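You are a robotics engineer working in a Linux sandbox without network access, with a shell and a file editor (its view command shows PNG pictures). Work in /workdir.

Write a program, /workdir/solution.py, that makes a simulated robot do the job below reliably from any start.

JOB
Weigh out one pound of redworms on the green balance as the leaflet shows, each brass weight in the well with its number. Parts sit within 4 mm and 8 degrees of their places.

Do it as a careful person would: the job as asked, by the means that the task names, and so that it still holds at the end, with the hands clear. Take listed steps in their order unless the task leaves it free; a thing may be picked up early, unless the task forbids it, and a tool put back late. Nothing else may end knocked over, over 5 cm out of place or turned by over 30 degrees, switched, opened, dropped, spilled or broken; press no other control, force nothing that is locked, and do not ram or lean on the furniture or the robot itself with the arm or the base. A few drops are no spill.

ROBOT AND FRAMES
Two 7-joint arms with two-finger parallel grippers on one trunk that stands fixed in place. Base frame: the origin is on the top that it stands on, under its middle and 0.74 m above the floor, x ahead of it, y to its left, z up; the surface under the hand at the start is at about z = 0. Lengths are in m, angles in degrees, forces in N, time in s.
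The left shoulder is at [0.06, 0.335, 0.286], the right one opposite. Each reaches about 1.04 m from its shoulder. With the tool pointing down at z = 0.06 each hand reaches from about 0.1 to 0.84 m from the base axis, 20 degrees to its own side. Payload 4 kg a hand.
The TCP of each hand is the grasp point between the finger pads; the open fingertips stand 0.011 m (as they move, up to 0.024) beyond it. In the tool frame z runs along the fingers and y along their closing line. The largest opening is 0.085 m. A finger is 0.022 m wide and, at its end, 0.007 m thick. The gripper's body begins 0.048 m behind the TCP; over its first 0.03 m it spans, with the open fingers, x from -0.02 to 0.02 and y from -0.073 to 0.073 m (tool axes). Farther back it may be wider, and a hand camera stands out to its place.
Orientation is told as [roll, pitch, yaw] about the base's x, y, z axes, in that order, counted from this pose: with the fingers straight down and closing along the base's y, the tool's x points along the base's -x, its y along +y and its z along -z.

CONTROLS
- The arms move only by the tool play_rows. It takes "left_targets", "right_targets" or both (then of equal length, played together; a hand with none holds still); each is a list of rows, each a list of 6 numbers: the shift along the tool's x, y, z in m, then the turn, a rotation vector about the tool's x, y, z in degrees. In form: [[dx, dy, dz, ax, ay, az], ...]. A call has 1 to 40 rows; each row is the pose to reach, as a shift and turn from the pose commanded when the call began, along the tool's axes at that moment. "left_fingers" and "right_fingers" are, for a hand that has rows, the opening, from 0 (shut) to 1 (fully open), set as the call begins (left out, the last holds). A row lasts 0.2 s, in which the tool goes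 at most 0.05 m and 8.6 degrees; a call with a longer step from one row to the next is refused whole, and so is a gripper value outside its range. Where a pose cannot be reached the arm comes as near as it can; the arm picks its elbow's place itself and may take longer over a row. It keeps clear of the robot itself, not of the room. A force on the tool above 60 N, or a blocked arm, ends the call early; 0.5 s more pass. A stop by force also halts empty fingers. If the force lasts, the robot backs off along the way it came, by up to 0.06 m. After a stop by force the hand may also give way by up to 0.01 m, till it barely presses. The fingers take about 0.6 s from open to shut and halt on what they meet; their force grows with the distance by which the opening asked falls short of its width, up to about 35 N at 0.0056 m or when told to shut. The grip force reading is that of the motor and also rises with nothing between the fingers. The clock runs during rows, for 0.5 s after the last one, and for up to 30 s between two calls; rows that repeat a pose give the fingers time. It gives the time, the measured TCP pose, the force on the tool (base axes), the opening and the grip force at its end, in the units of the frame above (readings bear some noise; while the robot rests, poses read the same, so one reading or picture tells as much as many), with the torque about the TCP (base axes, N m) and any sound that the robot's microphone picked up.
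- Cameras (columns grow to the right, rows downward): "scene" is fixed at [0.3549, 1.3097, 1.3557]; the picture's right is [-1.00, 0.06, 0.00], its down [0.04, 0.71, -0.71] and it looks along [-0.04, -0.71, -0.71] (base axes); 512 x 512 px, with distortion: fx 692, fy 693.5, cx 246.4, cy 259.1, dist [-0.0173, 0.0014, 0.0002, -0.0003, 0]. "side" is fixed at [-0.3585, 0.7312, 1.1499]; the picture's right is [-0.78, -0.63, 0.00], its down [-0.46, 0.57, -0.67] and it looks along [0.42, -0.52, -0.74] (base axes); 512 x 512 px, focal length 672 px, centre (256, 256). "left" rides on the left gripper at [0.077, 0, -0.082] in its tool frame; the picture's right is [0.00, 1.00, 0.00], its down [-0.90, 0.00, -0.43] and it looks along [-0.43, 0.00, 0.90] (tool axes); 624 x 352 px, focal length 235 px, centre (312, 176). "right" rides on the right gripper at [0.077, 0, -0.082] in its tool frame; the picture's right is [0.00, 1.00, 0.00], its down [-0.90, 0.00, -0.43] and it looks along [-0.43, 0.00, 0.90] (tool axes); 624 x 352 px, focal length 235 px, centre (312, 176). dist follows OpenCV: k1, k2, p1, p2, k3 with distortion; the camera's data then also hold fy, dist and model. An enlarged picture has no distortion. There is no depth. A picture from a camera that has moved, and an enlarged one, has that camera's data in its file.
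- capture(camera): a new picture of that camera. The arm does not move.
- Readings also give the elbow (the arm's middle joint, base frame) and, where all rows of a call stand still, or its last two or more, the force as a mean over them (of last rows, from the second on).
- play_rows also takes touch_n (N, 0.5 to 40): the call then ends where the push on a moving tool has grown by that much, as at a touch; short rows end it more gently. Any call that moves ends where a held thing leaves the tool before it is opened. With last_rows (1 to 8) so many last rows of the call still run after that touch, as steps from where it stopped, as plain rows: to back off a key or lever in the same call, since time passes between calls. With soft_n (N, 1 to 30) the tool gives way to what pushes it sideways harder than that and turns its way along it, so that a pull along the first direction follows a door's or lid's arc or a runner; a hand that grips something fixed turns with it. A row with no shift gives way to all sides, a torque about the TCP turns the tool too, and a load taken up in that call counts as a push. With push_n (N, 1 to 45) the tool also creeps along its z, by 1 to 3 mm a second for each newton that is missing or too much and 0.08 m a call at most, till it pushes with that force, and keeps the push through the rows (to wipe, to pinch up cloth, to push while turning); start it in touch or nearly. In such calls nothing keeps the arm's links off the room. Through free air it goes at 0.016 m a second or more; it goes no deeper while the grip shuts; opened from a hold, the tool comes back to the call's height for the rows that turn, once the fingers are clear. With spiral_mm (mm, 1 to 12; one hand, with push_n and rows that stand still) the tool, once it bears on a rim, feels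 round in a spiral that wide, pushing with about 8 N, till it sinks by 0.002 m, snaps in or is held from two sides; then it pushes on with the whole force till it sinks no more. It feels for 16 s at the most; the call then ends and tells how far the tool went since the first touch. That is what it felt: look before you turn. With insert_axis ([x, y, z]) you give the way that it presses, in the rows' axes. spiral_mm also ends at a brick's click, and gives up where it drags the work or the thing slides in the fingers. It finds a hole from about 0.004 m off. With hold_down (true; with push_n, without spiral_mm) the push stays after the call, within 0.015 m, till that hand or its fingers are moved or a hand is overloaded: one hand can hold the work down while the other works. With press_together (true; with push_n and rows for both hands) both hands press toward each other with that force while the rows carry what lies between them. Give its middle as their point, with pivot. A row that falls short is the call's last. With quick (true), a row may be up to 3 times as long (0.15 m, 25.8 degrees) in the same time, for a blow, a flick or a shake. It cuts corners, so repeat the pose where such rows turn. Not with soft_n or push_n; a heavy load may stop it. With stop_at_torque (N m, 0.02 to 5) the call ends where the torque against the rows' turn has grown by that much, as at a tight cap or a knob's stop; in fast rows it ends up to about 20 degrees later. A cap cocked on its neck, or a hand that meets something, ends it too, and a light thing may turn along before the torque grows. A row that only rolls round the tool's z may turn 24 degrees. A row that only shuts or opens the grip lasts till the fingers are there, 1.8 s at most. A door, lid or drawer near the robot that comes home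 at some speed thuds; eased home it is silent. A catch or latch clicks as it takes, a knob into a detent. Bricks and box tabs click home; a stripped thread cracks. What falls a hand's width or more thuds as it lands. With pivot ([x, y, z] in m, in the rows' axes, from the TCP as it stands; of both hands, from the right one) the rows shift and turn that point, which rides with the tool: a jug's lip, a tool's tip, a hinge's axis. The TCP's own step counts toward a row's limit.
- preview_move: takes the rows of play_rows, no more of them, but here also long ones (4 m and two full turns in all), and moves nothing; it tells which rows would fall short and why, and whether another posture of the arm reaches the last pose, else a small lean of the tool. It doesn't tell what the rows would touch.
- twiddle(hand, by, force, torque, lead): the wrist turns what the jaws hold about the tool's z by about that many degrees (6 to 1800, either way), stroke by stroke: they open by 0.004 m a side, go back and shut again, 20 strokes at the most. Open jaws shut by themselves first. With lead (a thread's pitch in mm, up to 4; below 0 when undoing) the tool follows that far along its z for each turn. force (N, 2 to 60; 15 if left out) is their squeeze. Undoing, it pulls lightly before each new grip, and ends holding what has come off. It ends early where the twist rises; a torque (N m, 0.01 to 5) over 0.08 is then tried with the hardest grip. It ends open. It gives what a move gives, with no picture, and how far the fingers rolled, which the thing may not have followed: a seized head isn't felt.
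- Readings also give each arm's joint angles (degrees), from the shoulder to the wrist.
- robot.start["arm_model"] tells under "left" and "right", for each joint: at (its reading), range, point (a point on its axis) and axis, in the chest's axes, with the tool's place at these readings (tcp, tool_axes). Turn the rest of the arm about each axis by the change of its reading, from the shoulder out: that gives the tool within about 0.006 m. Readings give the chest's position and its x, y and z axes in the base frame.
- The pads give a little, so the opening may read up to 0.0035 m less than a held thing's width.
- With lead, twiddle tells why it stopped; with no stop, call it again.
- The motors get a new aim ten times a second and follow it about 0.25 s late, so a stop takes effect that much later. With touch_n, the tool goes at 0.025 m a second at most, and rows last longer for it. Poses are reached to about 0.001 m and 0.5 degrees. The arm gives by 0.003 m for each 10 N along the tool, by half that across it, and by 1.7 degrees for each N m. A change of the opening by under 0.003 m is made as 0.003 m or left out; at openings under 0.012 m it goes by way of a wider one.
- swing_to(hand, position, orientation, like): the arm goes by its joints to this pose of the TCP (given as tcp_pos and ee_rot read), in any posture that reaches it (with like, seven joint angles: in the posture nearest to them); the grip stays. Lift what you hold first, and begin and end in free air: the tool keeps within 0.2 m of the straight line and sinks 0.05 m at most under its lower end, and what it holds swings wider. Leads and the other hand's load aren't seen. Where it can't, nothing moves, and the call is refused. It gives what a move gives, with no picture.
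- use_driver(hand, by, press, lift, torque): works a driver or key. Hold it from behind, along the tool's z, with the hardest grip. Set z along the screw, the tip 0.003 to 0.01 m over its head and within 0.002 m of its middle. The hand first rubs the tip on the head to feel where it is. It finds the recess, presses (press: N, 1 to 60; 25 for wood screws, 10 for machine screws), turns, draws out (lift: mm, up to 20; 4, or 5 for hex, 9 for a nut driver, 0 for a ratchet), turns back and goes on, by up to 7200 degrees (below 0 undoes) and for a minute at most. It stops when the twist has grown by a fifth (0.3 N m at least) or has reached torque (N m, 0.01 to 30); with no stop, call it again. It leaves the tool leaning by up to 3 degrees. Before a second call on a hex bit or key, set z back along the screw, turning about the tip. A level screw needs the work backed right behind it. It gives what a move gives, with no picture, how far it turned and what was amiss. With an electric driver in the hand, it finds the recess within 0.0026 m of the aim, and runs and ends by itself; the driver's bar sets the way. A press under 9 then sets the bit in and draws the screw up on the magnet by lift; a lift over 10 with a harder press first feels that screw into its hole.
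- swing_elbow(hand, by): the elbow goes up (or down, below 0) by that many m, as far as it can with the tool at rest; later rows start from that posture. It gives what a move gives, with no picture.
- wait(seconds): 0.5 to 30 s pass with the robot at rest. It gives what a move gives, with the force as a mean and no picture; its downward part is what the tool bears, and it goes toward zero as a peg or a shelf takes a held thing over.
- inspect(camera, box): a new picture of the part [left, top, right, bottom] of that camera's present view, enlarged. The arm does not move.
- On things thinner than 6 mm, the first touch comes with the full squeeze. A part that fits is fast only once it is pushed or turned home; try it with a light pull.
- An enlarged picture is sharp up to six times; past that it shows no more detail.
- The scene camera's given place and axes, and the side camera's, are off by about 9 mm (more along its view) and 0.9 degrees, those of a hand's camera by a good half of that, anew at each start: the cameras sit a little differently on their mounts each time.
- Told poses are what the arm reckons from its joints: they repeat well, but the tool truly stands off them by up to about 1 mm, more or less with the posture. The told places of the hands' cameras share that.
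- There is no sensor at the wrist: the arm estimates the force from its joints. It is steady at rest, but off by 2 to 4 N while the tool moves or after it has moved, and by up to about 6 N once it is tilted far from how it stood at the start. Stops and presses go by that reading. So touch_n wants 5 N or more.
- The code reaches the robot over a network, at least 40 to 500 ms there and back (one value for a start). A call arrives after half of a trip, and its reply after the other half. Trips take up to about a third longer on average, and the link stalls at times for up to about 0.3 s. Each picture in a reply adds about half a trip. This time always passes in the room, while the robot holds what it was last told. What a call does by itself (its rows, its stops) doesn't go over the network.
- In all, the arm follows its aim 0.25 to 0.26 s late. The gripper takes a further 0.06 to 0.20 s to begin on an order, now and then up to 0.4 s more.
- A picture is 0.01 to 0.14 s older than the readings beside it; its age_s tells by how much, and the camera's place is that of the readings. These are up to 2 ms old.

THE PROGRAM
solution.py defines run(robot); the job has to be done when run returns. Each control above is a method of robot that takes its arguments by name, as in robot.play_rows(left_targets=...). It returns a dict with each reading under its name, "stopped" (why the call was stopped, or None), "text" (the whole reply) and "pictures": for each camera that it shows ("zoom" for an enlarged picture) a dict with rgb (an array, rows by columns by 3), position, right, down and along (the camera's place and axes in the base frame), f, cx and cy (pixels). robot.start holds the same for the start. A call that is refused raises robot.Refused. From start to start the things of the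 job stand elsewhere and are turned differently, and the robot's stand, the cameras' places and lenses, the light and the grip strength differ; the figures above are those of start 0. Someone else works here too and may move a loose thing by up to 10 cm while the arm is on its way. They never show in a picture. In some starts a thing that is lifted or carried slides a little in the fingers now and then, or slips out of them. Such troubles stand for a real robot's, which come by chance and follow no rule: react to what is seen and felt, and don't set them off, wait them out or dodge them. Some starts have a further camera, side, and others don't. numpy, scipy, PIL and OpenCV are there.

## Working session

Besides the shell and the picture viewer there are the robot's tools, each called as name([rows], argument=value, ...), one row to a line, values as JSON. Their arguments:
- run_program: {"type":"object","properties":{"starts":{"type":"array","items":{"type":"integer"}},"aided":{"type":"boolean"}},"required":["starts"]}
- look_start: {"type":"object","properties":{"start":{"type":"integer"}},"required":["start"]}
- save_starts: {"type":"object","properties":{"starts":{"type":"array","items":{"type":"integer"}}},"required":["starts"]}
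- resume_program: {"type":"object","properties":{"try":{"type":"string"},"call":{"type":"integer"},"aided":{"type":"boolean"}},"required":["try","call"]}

Start 0 reads:
time: 0.0
left_tcp_pos: [0.4322, 0.1565, 0.2698]
left_ee_rot: [0.0, 0.0, 0.0]
left_contact_force: [0.0, 0.0, 0.0]
left_moment: [0.0, 0.0, 0.0]
left_width: 0.0851
left_grasp_force: 0.1
left_joint angles: [-2.9, 20.3, -38.2, 93.6, 13.2, 70.7, 142.1]
left_elbow: [0.2019, 0.344, 0.682]
right_tcp_pos: [0.463, -0.2844, 0.3342]
right_ee_rot: [0.0, 0.0, 0.0]
right_contact_force: [0.0, 0.0, 0.0]
right_moment: [0.0, 0.0, 0.0]
right_width: 0.0851
right_grasp_force: 0.1
right_joint angles: [-41.0, 32.4, -80.3, 84.8, 31.8, 89.2, 142.0]
right_elbow: [0.2192, -0.4831, 0.6451]
chest position: [-0.0, -0.0001, 0.2857]
chest axes: [[1.0, -0.0002, 0.0], [0.0002, 1.0, 0.0], [0.0, 0.0, 1.0]]
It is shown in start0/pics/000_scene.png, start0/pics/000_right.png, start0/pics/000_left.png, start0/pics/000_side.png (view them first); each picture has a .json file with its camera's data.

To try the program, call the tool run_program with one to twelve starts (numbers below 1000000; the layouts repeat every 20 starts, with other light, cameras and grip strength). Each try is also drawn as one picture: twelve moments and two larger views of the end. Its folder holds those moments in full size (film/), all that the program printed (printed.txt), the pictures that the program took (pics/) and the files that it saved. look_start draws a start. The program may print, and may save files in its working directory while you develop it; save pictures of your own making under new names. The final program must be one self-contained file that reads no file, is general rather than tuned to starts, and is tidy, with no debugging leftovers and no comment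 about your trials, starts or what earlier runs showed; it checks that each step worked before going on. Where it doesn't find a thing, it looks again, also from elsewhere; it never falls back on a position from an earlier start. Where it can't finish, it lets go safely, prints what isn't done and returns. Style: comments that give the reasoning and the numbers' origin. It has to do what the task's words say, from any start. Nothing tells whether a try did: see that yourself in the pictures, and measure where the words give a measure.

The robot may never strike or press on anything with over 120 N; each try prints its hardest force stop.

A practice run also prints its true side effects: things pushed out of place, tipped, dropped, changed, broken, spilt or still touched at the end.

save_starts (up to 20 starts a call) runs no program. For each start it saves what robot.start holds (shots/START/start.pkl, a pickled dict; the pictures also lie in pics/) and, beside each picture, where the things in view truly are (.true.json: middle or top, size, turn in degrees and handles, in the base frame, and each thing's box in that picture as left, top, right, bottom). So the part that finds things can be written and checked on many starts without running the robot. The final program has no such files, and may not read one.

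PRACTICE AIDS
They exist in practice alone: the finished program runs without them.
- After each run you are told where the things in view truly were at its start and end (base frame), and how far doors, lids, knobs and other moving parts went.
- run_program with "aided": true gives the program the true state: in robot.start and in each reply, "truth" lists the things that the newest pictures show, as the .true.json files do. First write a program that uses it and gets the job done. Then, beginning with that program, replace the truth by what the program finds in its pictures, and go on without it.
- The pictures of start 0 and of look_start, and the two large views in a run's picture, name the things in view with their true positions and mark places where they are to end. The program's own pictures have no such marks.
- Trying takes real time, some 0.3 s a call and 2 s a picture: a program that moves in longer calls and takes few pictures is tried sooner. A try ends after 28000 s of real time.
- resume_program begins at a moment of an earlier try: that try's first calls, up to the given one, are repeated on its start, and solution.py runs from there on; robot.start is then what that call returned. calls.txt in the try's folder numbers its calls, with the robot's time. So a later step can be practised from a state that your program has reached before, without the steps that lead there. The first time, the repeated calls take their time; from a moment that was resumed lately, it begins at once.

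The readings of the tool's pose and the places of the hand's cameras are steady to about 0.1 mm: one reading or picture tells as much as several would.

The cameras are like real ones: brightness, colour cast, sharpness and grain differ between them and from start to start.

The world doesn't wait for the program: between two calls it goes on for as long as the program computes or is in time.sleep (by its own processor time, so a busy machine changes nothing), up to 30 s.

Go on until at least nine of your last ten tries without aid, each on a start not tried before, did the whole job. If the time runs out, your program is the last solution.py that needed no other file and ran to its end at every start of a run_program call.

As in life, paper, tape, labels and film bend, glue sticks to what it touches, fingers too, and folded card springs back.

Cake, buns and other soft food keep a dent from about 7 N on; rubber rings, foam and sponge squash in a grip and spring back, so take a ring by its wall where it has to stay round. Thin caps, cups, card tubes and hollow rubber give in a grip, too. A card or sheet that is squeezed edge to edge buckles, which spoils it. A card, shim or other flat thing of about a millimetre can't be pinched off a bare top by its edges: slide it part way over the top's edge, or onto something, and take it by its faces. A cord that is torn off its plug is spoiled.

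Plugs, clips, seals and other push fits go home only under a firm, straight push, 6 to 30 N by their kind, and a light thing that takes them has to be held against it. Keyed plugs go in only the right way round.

```bash
cd /workdir; ls -laR . | head -50; cat start0/pics/*.json; nproc; free -g; python3 -c "import cv2, scipy, numpy; print(cv2.__version__, scipy.__version__, numpy.__version__)"; pip list 2>/dev/null
```

```text
.:
total 16
drwxr-xr-x  4 agent agent 4096 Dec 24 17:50 .
drwxr-xr-x 22 root  root  4096 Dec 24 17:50 ..
drwxr-xr-x  2 agent agent 4096 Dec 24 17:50 pics
drwxr-xr-x  3 agent agent 4096 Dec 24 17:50 start0

./pics:
total 8
drwxr-xr-x 2 agent agent 4096 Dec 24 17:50 .
drwxr-xr-x 4 agent agent 4096 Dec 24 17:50 ..

./start0:
total 12
drwxr-xr-x 3 agent agent 4096 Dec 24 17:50 .
drwxr-xr-x 4 agent agent 4096 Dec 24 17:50 ..
drwxr-xr-x 2 agent agent 4096 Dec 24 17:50 pics

./start0/pics:
total 1428
drwxr-xr-x 2 agent agent   4096 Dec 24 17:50 .
drwxr-xr-x 3 agent agent   4096 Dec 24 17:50 ..
-rw-r--r-- 1 agent agent    195 Jan  1  1970 000_left.json
-rw-r--r-- 1 agent agent 365846 Jan  1  1970 000_left.png
-rw-r--r-- 1 agent agent    193 Jan  1  1970 000_right.json
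-rw-r--r-- 1 agent agent 298651 Jan  1  1970 000_right.png
-rw-r--r-- 1 agent agent    277 Jan  1  1970 000_scene.json
-rw-r--r-- 1 agent agent 350954 Jan  1  1970 000_scene.png
-rw-r--r-- 1 agent agent    200 Jan  1  1970 000_side.json
-rw-r--r-- 1 agent agent 416737 Jan  1  1970 000_side.png
{"position": [0.3558, 0.1565, 0.3508], "right": [-0.0016, 1.0, 0.0007], "down": [0.9028, 0.0012, 0.4301], "along": [0.4301, 0.0013, -0.9028], "f": 235.0, "cx": 312.0, "cy": 176.0, "age_s": 0.048}{"position": [0.3852, -0.2839, 0.4157], "right": [-0.0012, 1.0, -0.0], "down": [0.9025, 0.001, 0.4307], "along": [0.4307, 0.0005, -0.9025], "f": 235.0, "cx": 312.0, "cy": 176.0, "age_s": 0.021}{"position": [0.3549, 1.3097, 1.3557], "right": [-0.9985, 0.0556, 0.0], "down": [0.0394, 0.7066, -0.7065], "along": [-0.0393, -0.7055, -0.7077], "f": 692.0, "cx": 246.4, "cy": 259.1, "fy": 693.5, "dist": [-0.0173, 0.0014, 0.0002, -0.0003, 0], "model": "radial", "age_s": 0.069}{"position": [-0.3585, 0.7312, 1.1499], "right": [-0.7773, -0.6291, 0.0], "down": [-0.4648, 0.5743, -0.6739], "along": [0.4239, -0.5238, -0.7388], "f": 671.9, "cx": 256.0, "cy": 256.0, "age_s": 0.057}2
               total        used        free      shared  buff/cache   available
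Mem:               3           0           3           0           0           3
Swap:              0           0           0
4.12.0 1.16.1 2.3.5
```

View /workdir/start0/pics/000_scene.png

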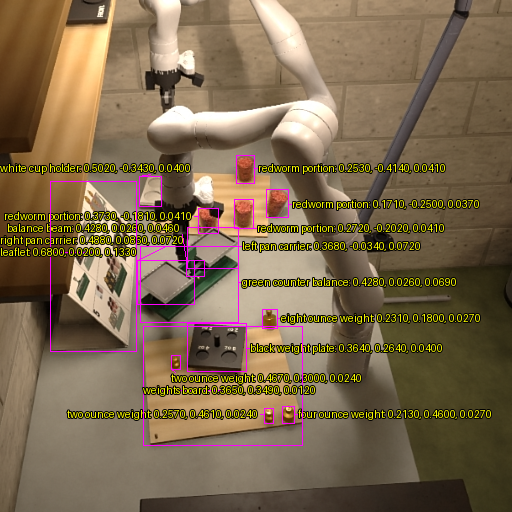

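View /workdir/start0/pics/000_right.png

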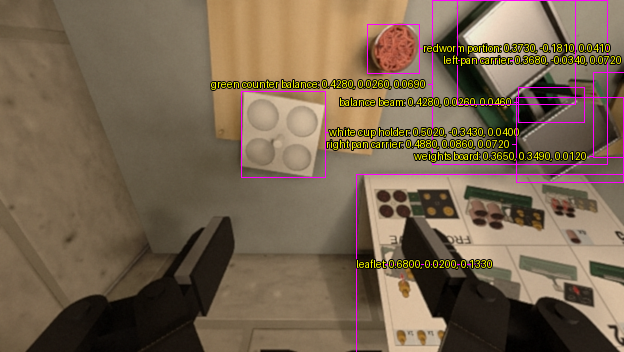

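View /workdir/start0/pics/000_left.png

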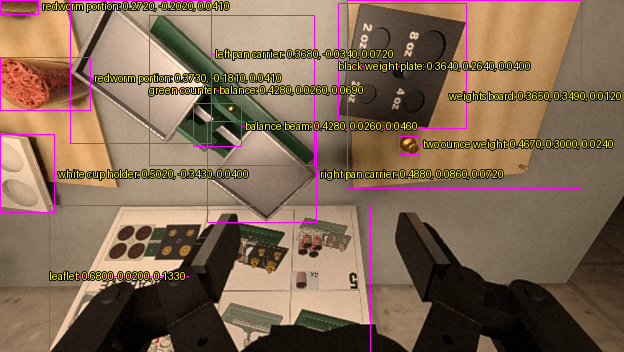

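View /workdir/start0/pics/000_side.png

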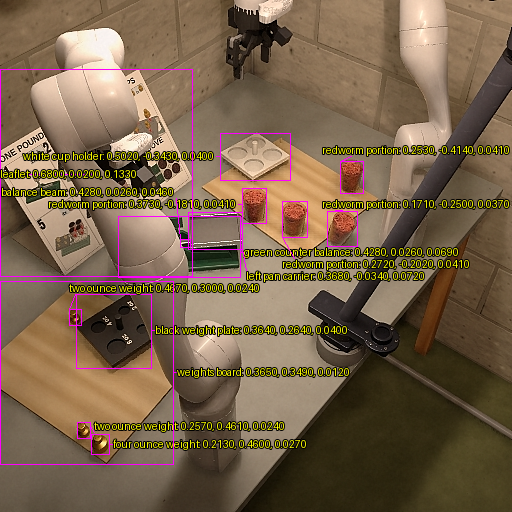

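save_starts(starts=[0,1,2,3,4,5,6,7,8,9,10,11,12,13,14,15,16,17,18,19])

```text
shots/0: start.pkl, pics/000_scene.true.json, pics/000_right.true.json, pics/000_left.true.json, pics/000_side.true.json
shots/1: start.pkl, pics/000_scene.true.json, pics/000_right.true.json, pics/000_left.true.json, pics/000_side.true.json
shots/2: start.pkl, pics/000_scene.true.json, pics/000_right.true.json, pics/000_left.true.json, pics/000_side.true.json
shots/3: start.pkl, pics/000_scene.true.json, pics/000_right.true.json, pics/000_left.true.json, pics/000_side.true.json
shots/4: start.pkl, pics/000_scene.true.json, pics/000_right.true.json, pics/000_left.true.json, pics/000_side.true.json
shots/5: start.pkl, pics/000_scene.true.json, pics/000_right.true.json, pics/000_left.true.json, pics/000_side.true.json
shots/6: start.pkl, pics/000_scene.true.json, pics/000_right.true.json, pics/000_left.true.json, pics/000_side.true.json
shots/7: start.pkl, pics/000_scene.true.json, pics/000_right.true.json, pics/000_left.true.json, pics/000_side.true.json
shots/8: start.pkl, pics/000_scene.true.json, pics/000_right.true.json, pics/000_left.true.json, pics/000_side.true.json
shots/9: start.pkl, pics/000_scene.true.json, pics/000_right.true.json, pics/000_left.true.json, pics/000_side.true.json
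shots/10: start.pkl, pics/000_scene.true.json, pics/000_right.true.json, pics/000_left.true.json, pics/000_side.true.json
shots/11: start.pkl, pics/000_scene.true.json, pics/000_right.true.json, pics/000_left.true.json, pics/000_side.true.json
shots/12: start.pkl, pics/000_scene.true.json, pics/000_right.true.json, pics/000_left.true.json, pics/000_side.true.json
shots/13: start.pkl, pics/000_scene.true.json, pics/000_right.true.json, pics/000_left.true.json, pics/000_side.true.json
shots/14: start.pkl, pics/000_scene.true.json, pics/000_right.true.json, pics/000_left.true.json, pics/000_side.true.json
shots/15: start.pkl, pics/000_scene.true.json, pics/000_right.true.json, pics/000_left.true.json, pics/000_side.true.json
shots/16: start.pkl, pics/000_scene.true.json, pics/000_right.true.json, pics/000_left.true.json, pics/000_side.true.json
shots/17: start.pkl, pics/000_scene.true.json, pics/000_right.true.json, pics/000_left.true.json, pics/000_side.true.json
shots/18: start.pkl, pics/000_scene.true.json, pics/000_right.true.json, pics/000_left.true.json, pics/000_side.true.json
shots/19: start.pkl, pics/000_scene.true.json, pics/000_right.true.json, pics/000_left.true.json, pics/000_side.true.json
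```

```bash
cd /workdir; ls shots/0 shots/0/pics; cat shots/0/pics/000_scene.true.json; echo; python3 -c "
import pickle
s=pickle.load(open('shots/0/start.pkl','rb'))
for k,v in s.items():
    if k=='pictures':
        for c,p in v.items(): print(c,{a:(b if a!='rgb' else b.shape) for a,b in p.items()})
    else: print(k, v)
"
```

```text
shots/0:
pics
start.pkl

shots/0/pics:
000_left.json
000_left.png
000_left.true.json
000_right.json
000_right.png
000_right.true.json
000_scene.json
000_scene.png
000_scene.true.json
000_side.json
000_side.png
000_side.true.json
{"time_s": 0.0, "things": [{"name": "green counter balance", "centre": [0.428, 0.026, 0.069], "size": [0.27, 0.104, 0.138], "yaw": 45.0, "tilt": 0, "foot_top_z": [0.0, 0.138], "box": [140, 246, 238, 322]}, {"name": "black weight plate", "centre": [0.364, 0.264, 0.04], "size": [0.128, 0.128, 0.062], "yaw": -9.0, "tilt": 0, "foot_top_z": [0.009, 0.071], "box": [187, 323, 246, 371]}, {"name": "white cup holder", "centre": [0.502, -0.343, 0.04], "size": [0.128, 0.128, 0.062], "yaw": 80.0, "tilt": 0, "foot_top_z": [0.009, 0.071], "box": [139, 176, 161, 206]}, {"name": "eight ounce weight", "centre": [0.231, 0.18, 0.027], "size": [0.035, 0.035, 0.043], "yaw": 101.0, "tilt": 27, "foot_top_z": [-0.001, 0.055], "box": [262, 309, 277, 328]}, {"name": "four ounce weight", "centre": [0.213, 0.46, 0.027], "size": [0.028, 0.028, 0.036], "yaw": -106.0, "tilt": 0, "foot_top_z": [0.009, 0.045], "box": [282, 406, 294, 423]}, {"name": "two ounce weight", "centre": [0.257, 0.461, 0.024], "size": [0.022, 0.022, 0.03], "yaw": -9.0, "tilt": 0, "foot_top_z": [0.009, 0.039], "box": [264, 408, 273, 423]}, {"name": "two ounce weight", "centre": [0.467, 0.3, 0.024], "size": [0.022, 0.022, 0.03], "yaw": 13.0, "tilt": 0, "foot_top_z": [0.009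, 0.039], "box": [171, 355, 180, 369]}, {"name": "redworm portion", "centre": [0.373, -0.181, 0.041], "size": [0.056, 0.056, 0.064], "yaw": 84.0, "tilt": 0, "foot_top_z": [0.009, 0.073], "box": [198, 208, 218, 233]}, {"name": "redworm portion", "centre": [0.171, -0.25, 0.037], "size": [0.056, 0.056, 0.064], "yaw": 2.0, "tilt": 14, "foot_top_z": [-0.002, 0.075], "box": [266, 189, 288, 217]}, {"name": "redworm portion", "centre": [0.272, -0.202, 0.041], "size": [0.056, 0.056, 0.064], "yaw": 170.0, "tilt": 0, "foot_top_z": [0.009, 0.073], "box": [234, 199, 253, 228]}, {"name": "redworm portion", "centre": [0.253, -0.414, 0.041], "size": [0.056, 0.056, 0.064], "yaw": 101.0, "tilt": 0, "foot_top_z": [0.009, 0.073], "box": [236, 155, 254, 183]}, {"name": "right pan carrier", "centre": [0.488, 0.086, 0.072], "moves": "turns", "axis": [-0.71, 0.7, 0.0], "pivot": [0.488, 0.086, 0.045], "now": 0.0, "shut_open": [-5.0, 5.0], "box": [137, 260, 194, 304]}, {"name": "balance beam", "centre": [0.428, 0.026, 0.046], "moves": "turns", "axis": [-0.71, 0.7, 0.0], "pivot": [0.428, 0.026, 0.045], "now": -0.0, "shut_open": [-2.0, 2.0], "box": [186, 260, 204, 276]}, {"name": "left pan carrier", "centre": [0.368, -0.034, 0.072], "moves": "turns", "axis": [-0.71, 0.7, 0.0], "pivot": [0.368, -0.034, 0.045], "now": 0.0, "shut_open": [-5.0, 5.0], "box": [187, 227, 238, 268]}, {"name": "leaflet", "centre": [0.68, 0.02, 0.133], "size": [0.42, 0.193, 0.265], "yaw": -90.0, "tilt": 0, "foot_top_z": [0.0, 0.265], "box": [50, 181, 136, 351]}, {"name": "weights board", "centre": [0.365, 0.349, 0.012], "size": [0.285, 0.34, 0.023], "yaw": -85.0, "tilt": 0, "foot_top_z": [0.0, 0.023], "box": [143, 326, 302, 445]}]}
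stopped None
text time: 0.0
left_tcp_pos: [0.4322, 0.1565, 0.2698]
left_ee_rot: [0.0, 0.0, 0.0]
left_contact_force: [0.0, 0.0, 0.0]
left_moment: [0.0, 0.0, 0.0]
left_width: 0.0851
left_grasp_force: 0.1
left_joint angles: [-2.9, 20.3, -38.2, 93.6, 13.2, 70.7, 142.1]
left_elbow: [0.2019, 0.344, 0.682]
right_tcp_pos: [0.463, -0.2844, 0.3342]
right_ee_rot: [0.0, 0.0, 0.0]
right_contact_force: [0.0, 0.0, 0.0]
right_moment: [0.0, 0.0, 0.0]
right_width: 0.0851
right_grasp_force: 0.1
right_joint angles: [-41.0, 32.4, -80.3, 84.8, 31.8, 89.2, 142.0]
right_elbow: [0.2192, -0.4831, 0.6451]
chest position: [-0.0, -0.0001, 0.2857]
chest axes: [[1.0, -0.0002, 0.0], [0.0002, 1.0, 0.0], [0.0, 0.0, 1.0]]
time 0.0
left_tcp_pos [0.4322, 0.1565, 0.2698]
left_ee_rot [0.0, 0.0, 0.0]
left_contact_force [0.0, 0.0, 0.0]
left_moment [0.0, 0.0, 0.0]
left_width 0.0851
left_grasp_force 0.1
left_joint angles [-2.9, 20.3, -38.2, 93.6, 13.2, 70.7, 142.1]
left_elbow [0.2019, 0.344, 0.682]
right_tcp_pos [0.463, -0.2844, 0.3342]
right_ee_rot [0.0, 0.0, 0.0]
right_contact_force [0.0, 0.0, 0.0]
right_moment [0.0, 0.0, 0.0]
right_width 0.0851
right_grasp_force 0.1
right_joint angles [-41.0, 32.4, -80.3, 84.8, 31.8, 89.2, 142.0]
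right_elbow [0.2192, -0.4831, 0.6451]
chest position [-0.0, -0.0001, 0.2857]
chest axes [[1.0, -0.0002, 0.0], [0.0002, 1.0, 0.0], [0.0, 0.0, 1.0]]
scene {'position': array([0.3549, 1.3097, 1.3557]), 'right': array([-0.9985,  0.0556,  0.    ]), 'down': array([ 0.0394,  0.7066, -0.7065]), 'along': array([-0.0393, -0.7055, -0.7077]), 'f': 692.0, 'cx': 246.4, 'cy': 259.1, 'fy': 693.5, 'dist': array([-0.0173,  0.0014,  0.0002, -0.0003,  0.    ]), 'model': 'radial', 'age_s': 0.069, 'rgb': (512, 512, 3)}
right {'position': array([ 0.3852, -0.2839,  0.4157]), 'right': array([-0.0012,  1.    , -0.    ]), 'down': array([0.9025, 0.001 , 0.4307]), 'along': array([ 4.307e-01,  5.000e-04, -9.025e-01]), 'f': 235.0, 'cx': 312.0, 'cy': 176.0, 'age_s': 0.021, 'rgb': (352, 624, 3)}
left {'position': array([0.3558, 0.1565, 0.3508]), 'right': array([-1.6e-03,  1.0e+00,  7.0e-04]), 'down': array([0.9028, 0.0012, 0.4301]), 'along': array([ 0.4301,  0.0013, -0.9028]), 'f': 235.0, 'cx': 312.0, 'cy': 176.0, 'age_s': 0.048, 'rgb': (352, 624, 3)}
side {'position': array([-0.3585,  0.7312,  1.1499]), 'right': array([-0.7773, -0.6291,  0.    ]), 'down': array([-0.4648,  0.5743, -0.6739]), 'along': array([ 0.4239, -0.5238, -0.7388]), 'f': 671.9, 'cx': 256.0, 'cy': 256.0, 'age_s': 0.057, 'rgb': (512, 512, 3)}
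arm_model {'left': {'at': [-2.95, 20.32, -38.21, 93.57, 13.17, 70.74, 142.07], 'range': [[-175.0, 175.0], [-126.0, 126.0], [-175.0, 175.0], [2.0, 145.0], [-175.0, 175.0], [-117.0, 117.0], [-175.0, 175.0]], 'point': [[0.06, 0.33, -0.1283], [0.0597, 0.3354, 0.0], [0.1323, 0.3455, 0.1973], [0.2019, 0.3441, 0.396], [0.3536, 0.218, 0.3284], [0.4324, 0.1565, 0.2934], [0.4322, 0.1565, 0.126]], 'axis': [[0.0, 0.0, -1.0], [-0.0514, 0.9987, 0.0], [0.3468, 0.0179, 0.9378], [0.5388, 0.8146, -0.2148], [0.7447, -0.5798, -0.3307], [0.6144, 0.789, 0.0002], [-0.0006, 0.0007, -1.0]], 'slides': [False, False, False, False, False, False, False], 'tcp': [0.4321, 0.1566, -0.0161], 'tool_axes': [[-1.0, -0.0004, 0.0006], [-0.0004, 1.0, 0.0007], [-0.0006, 0.0007, -1.0]]}, 'right': {'at': [-41.04, 32.39, -80.33, 84.8, 31.85, 89.24, 141.96], 'range': [[-175.0, 175.0], [-126.0, 126.0], [-175.0, 175.0], [2.0, 145.0], [-175.0, 175.0], [-117.0, 117.0], [-175.0, 175.0]], 'point': [[0.06, -0.33, -0.1283], [0.0565, -0.3341, 0.0], [0.1373, -0.4129, 0.1777], [0.219, -0.4825, 0.3587], [0.3798, -0.3499, 0.3594], [0.4632, -0.2845, 0.358], [0.4631, -0.2843, 0.1905]], 'axis': [[0.0, 0.0, 1.0], [0.6566, 0.7542, 0.0], [-0.404, 0.3517, -0.8445], [-0.5176, 0.6733, 0.528], [-0.7877, -0.6159, 0.0131], [-0.6159, 0.7878, 0.0004], [0.0001, -0.0005, 1.0]], 'slides': [False, False, False, False, False, False, False], 'tcp': [0.463, -0.2842, 0.0485], 'tool_axes': [[-1.0, 0.0003, 0.0001], [0.0003, 1.0, 0.0005], [-0.0001, 0.0005, -1.0]]}}
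```

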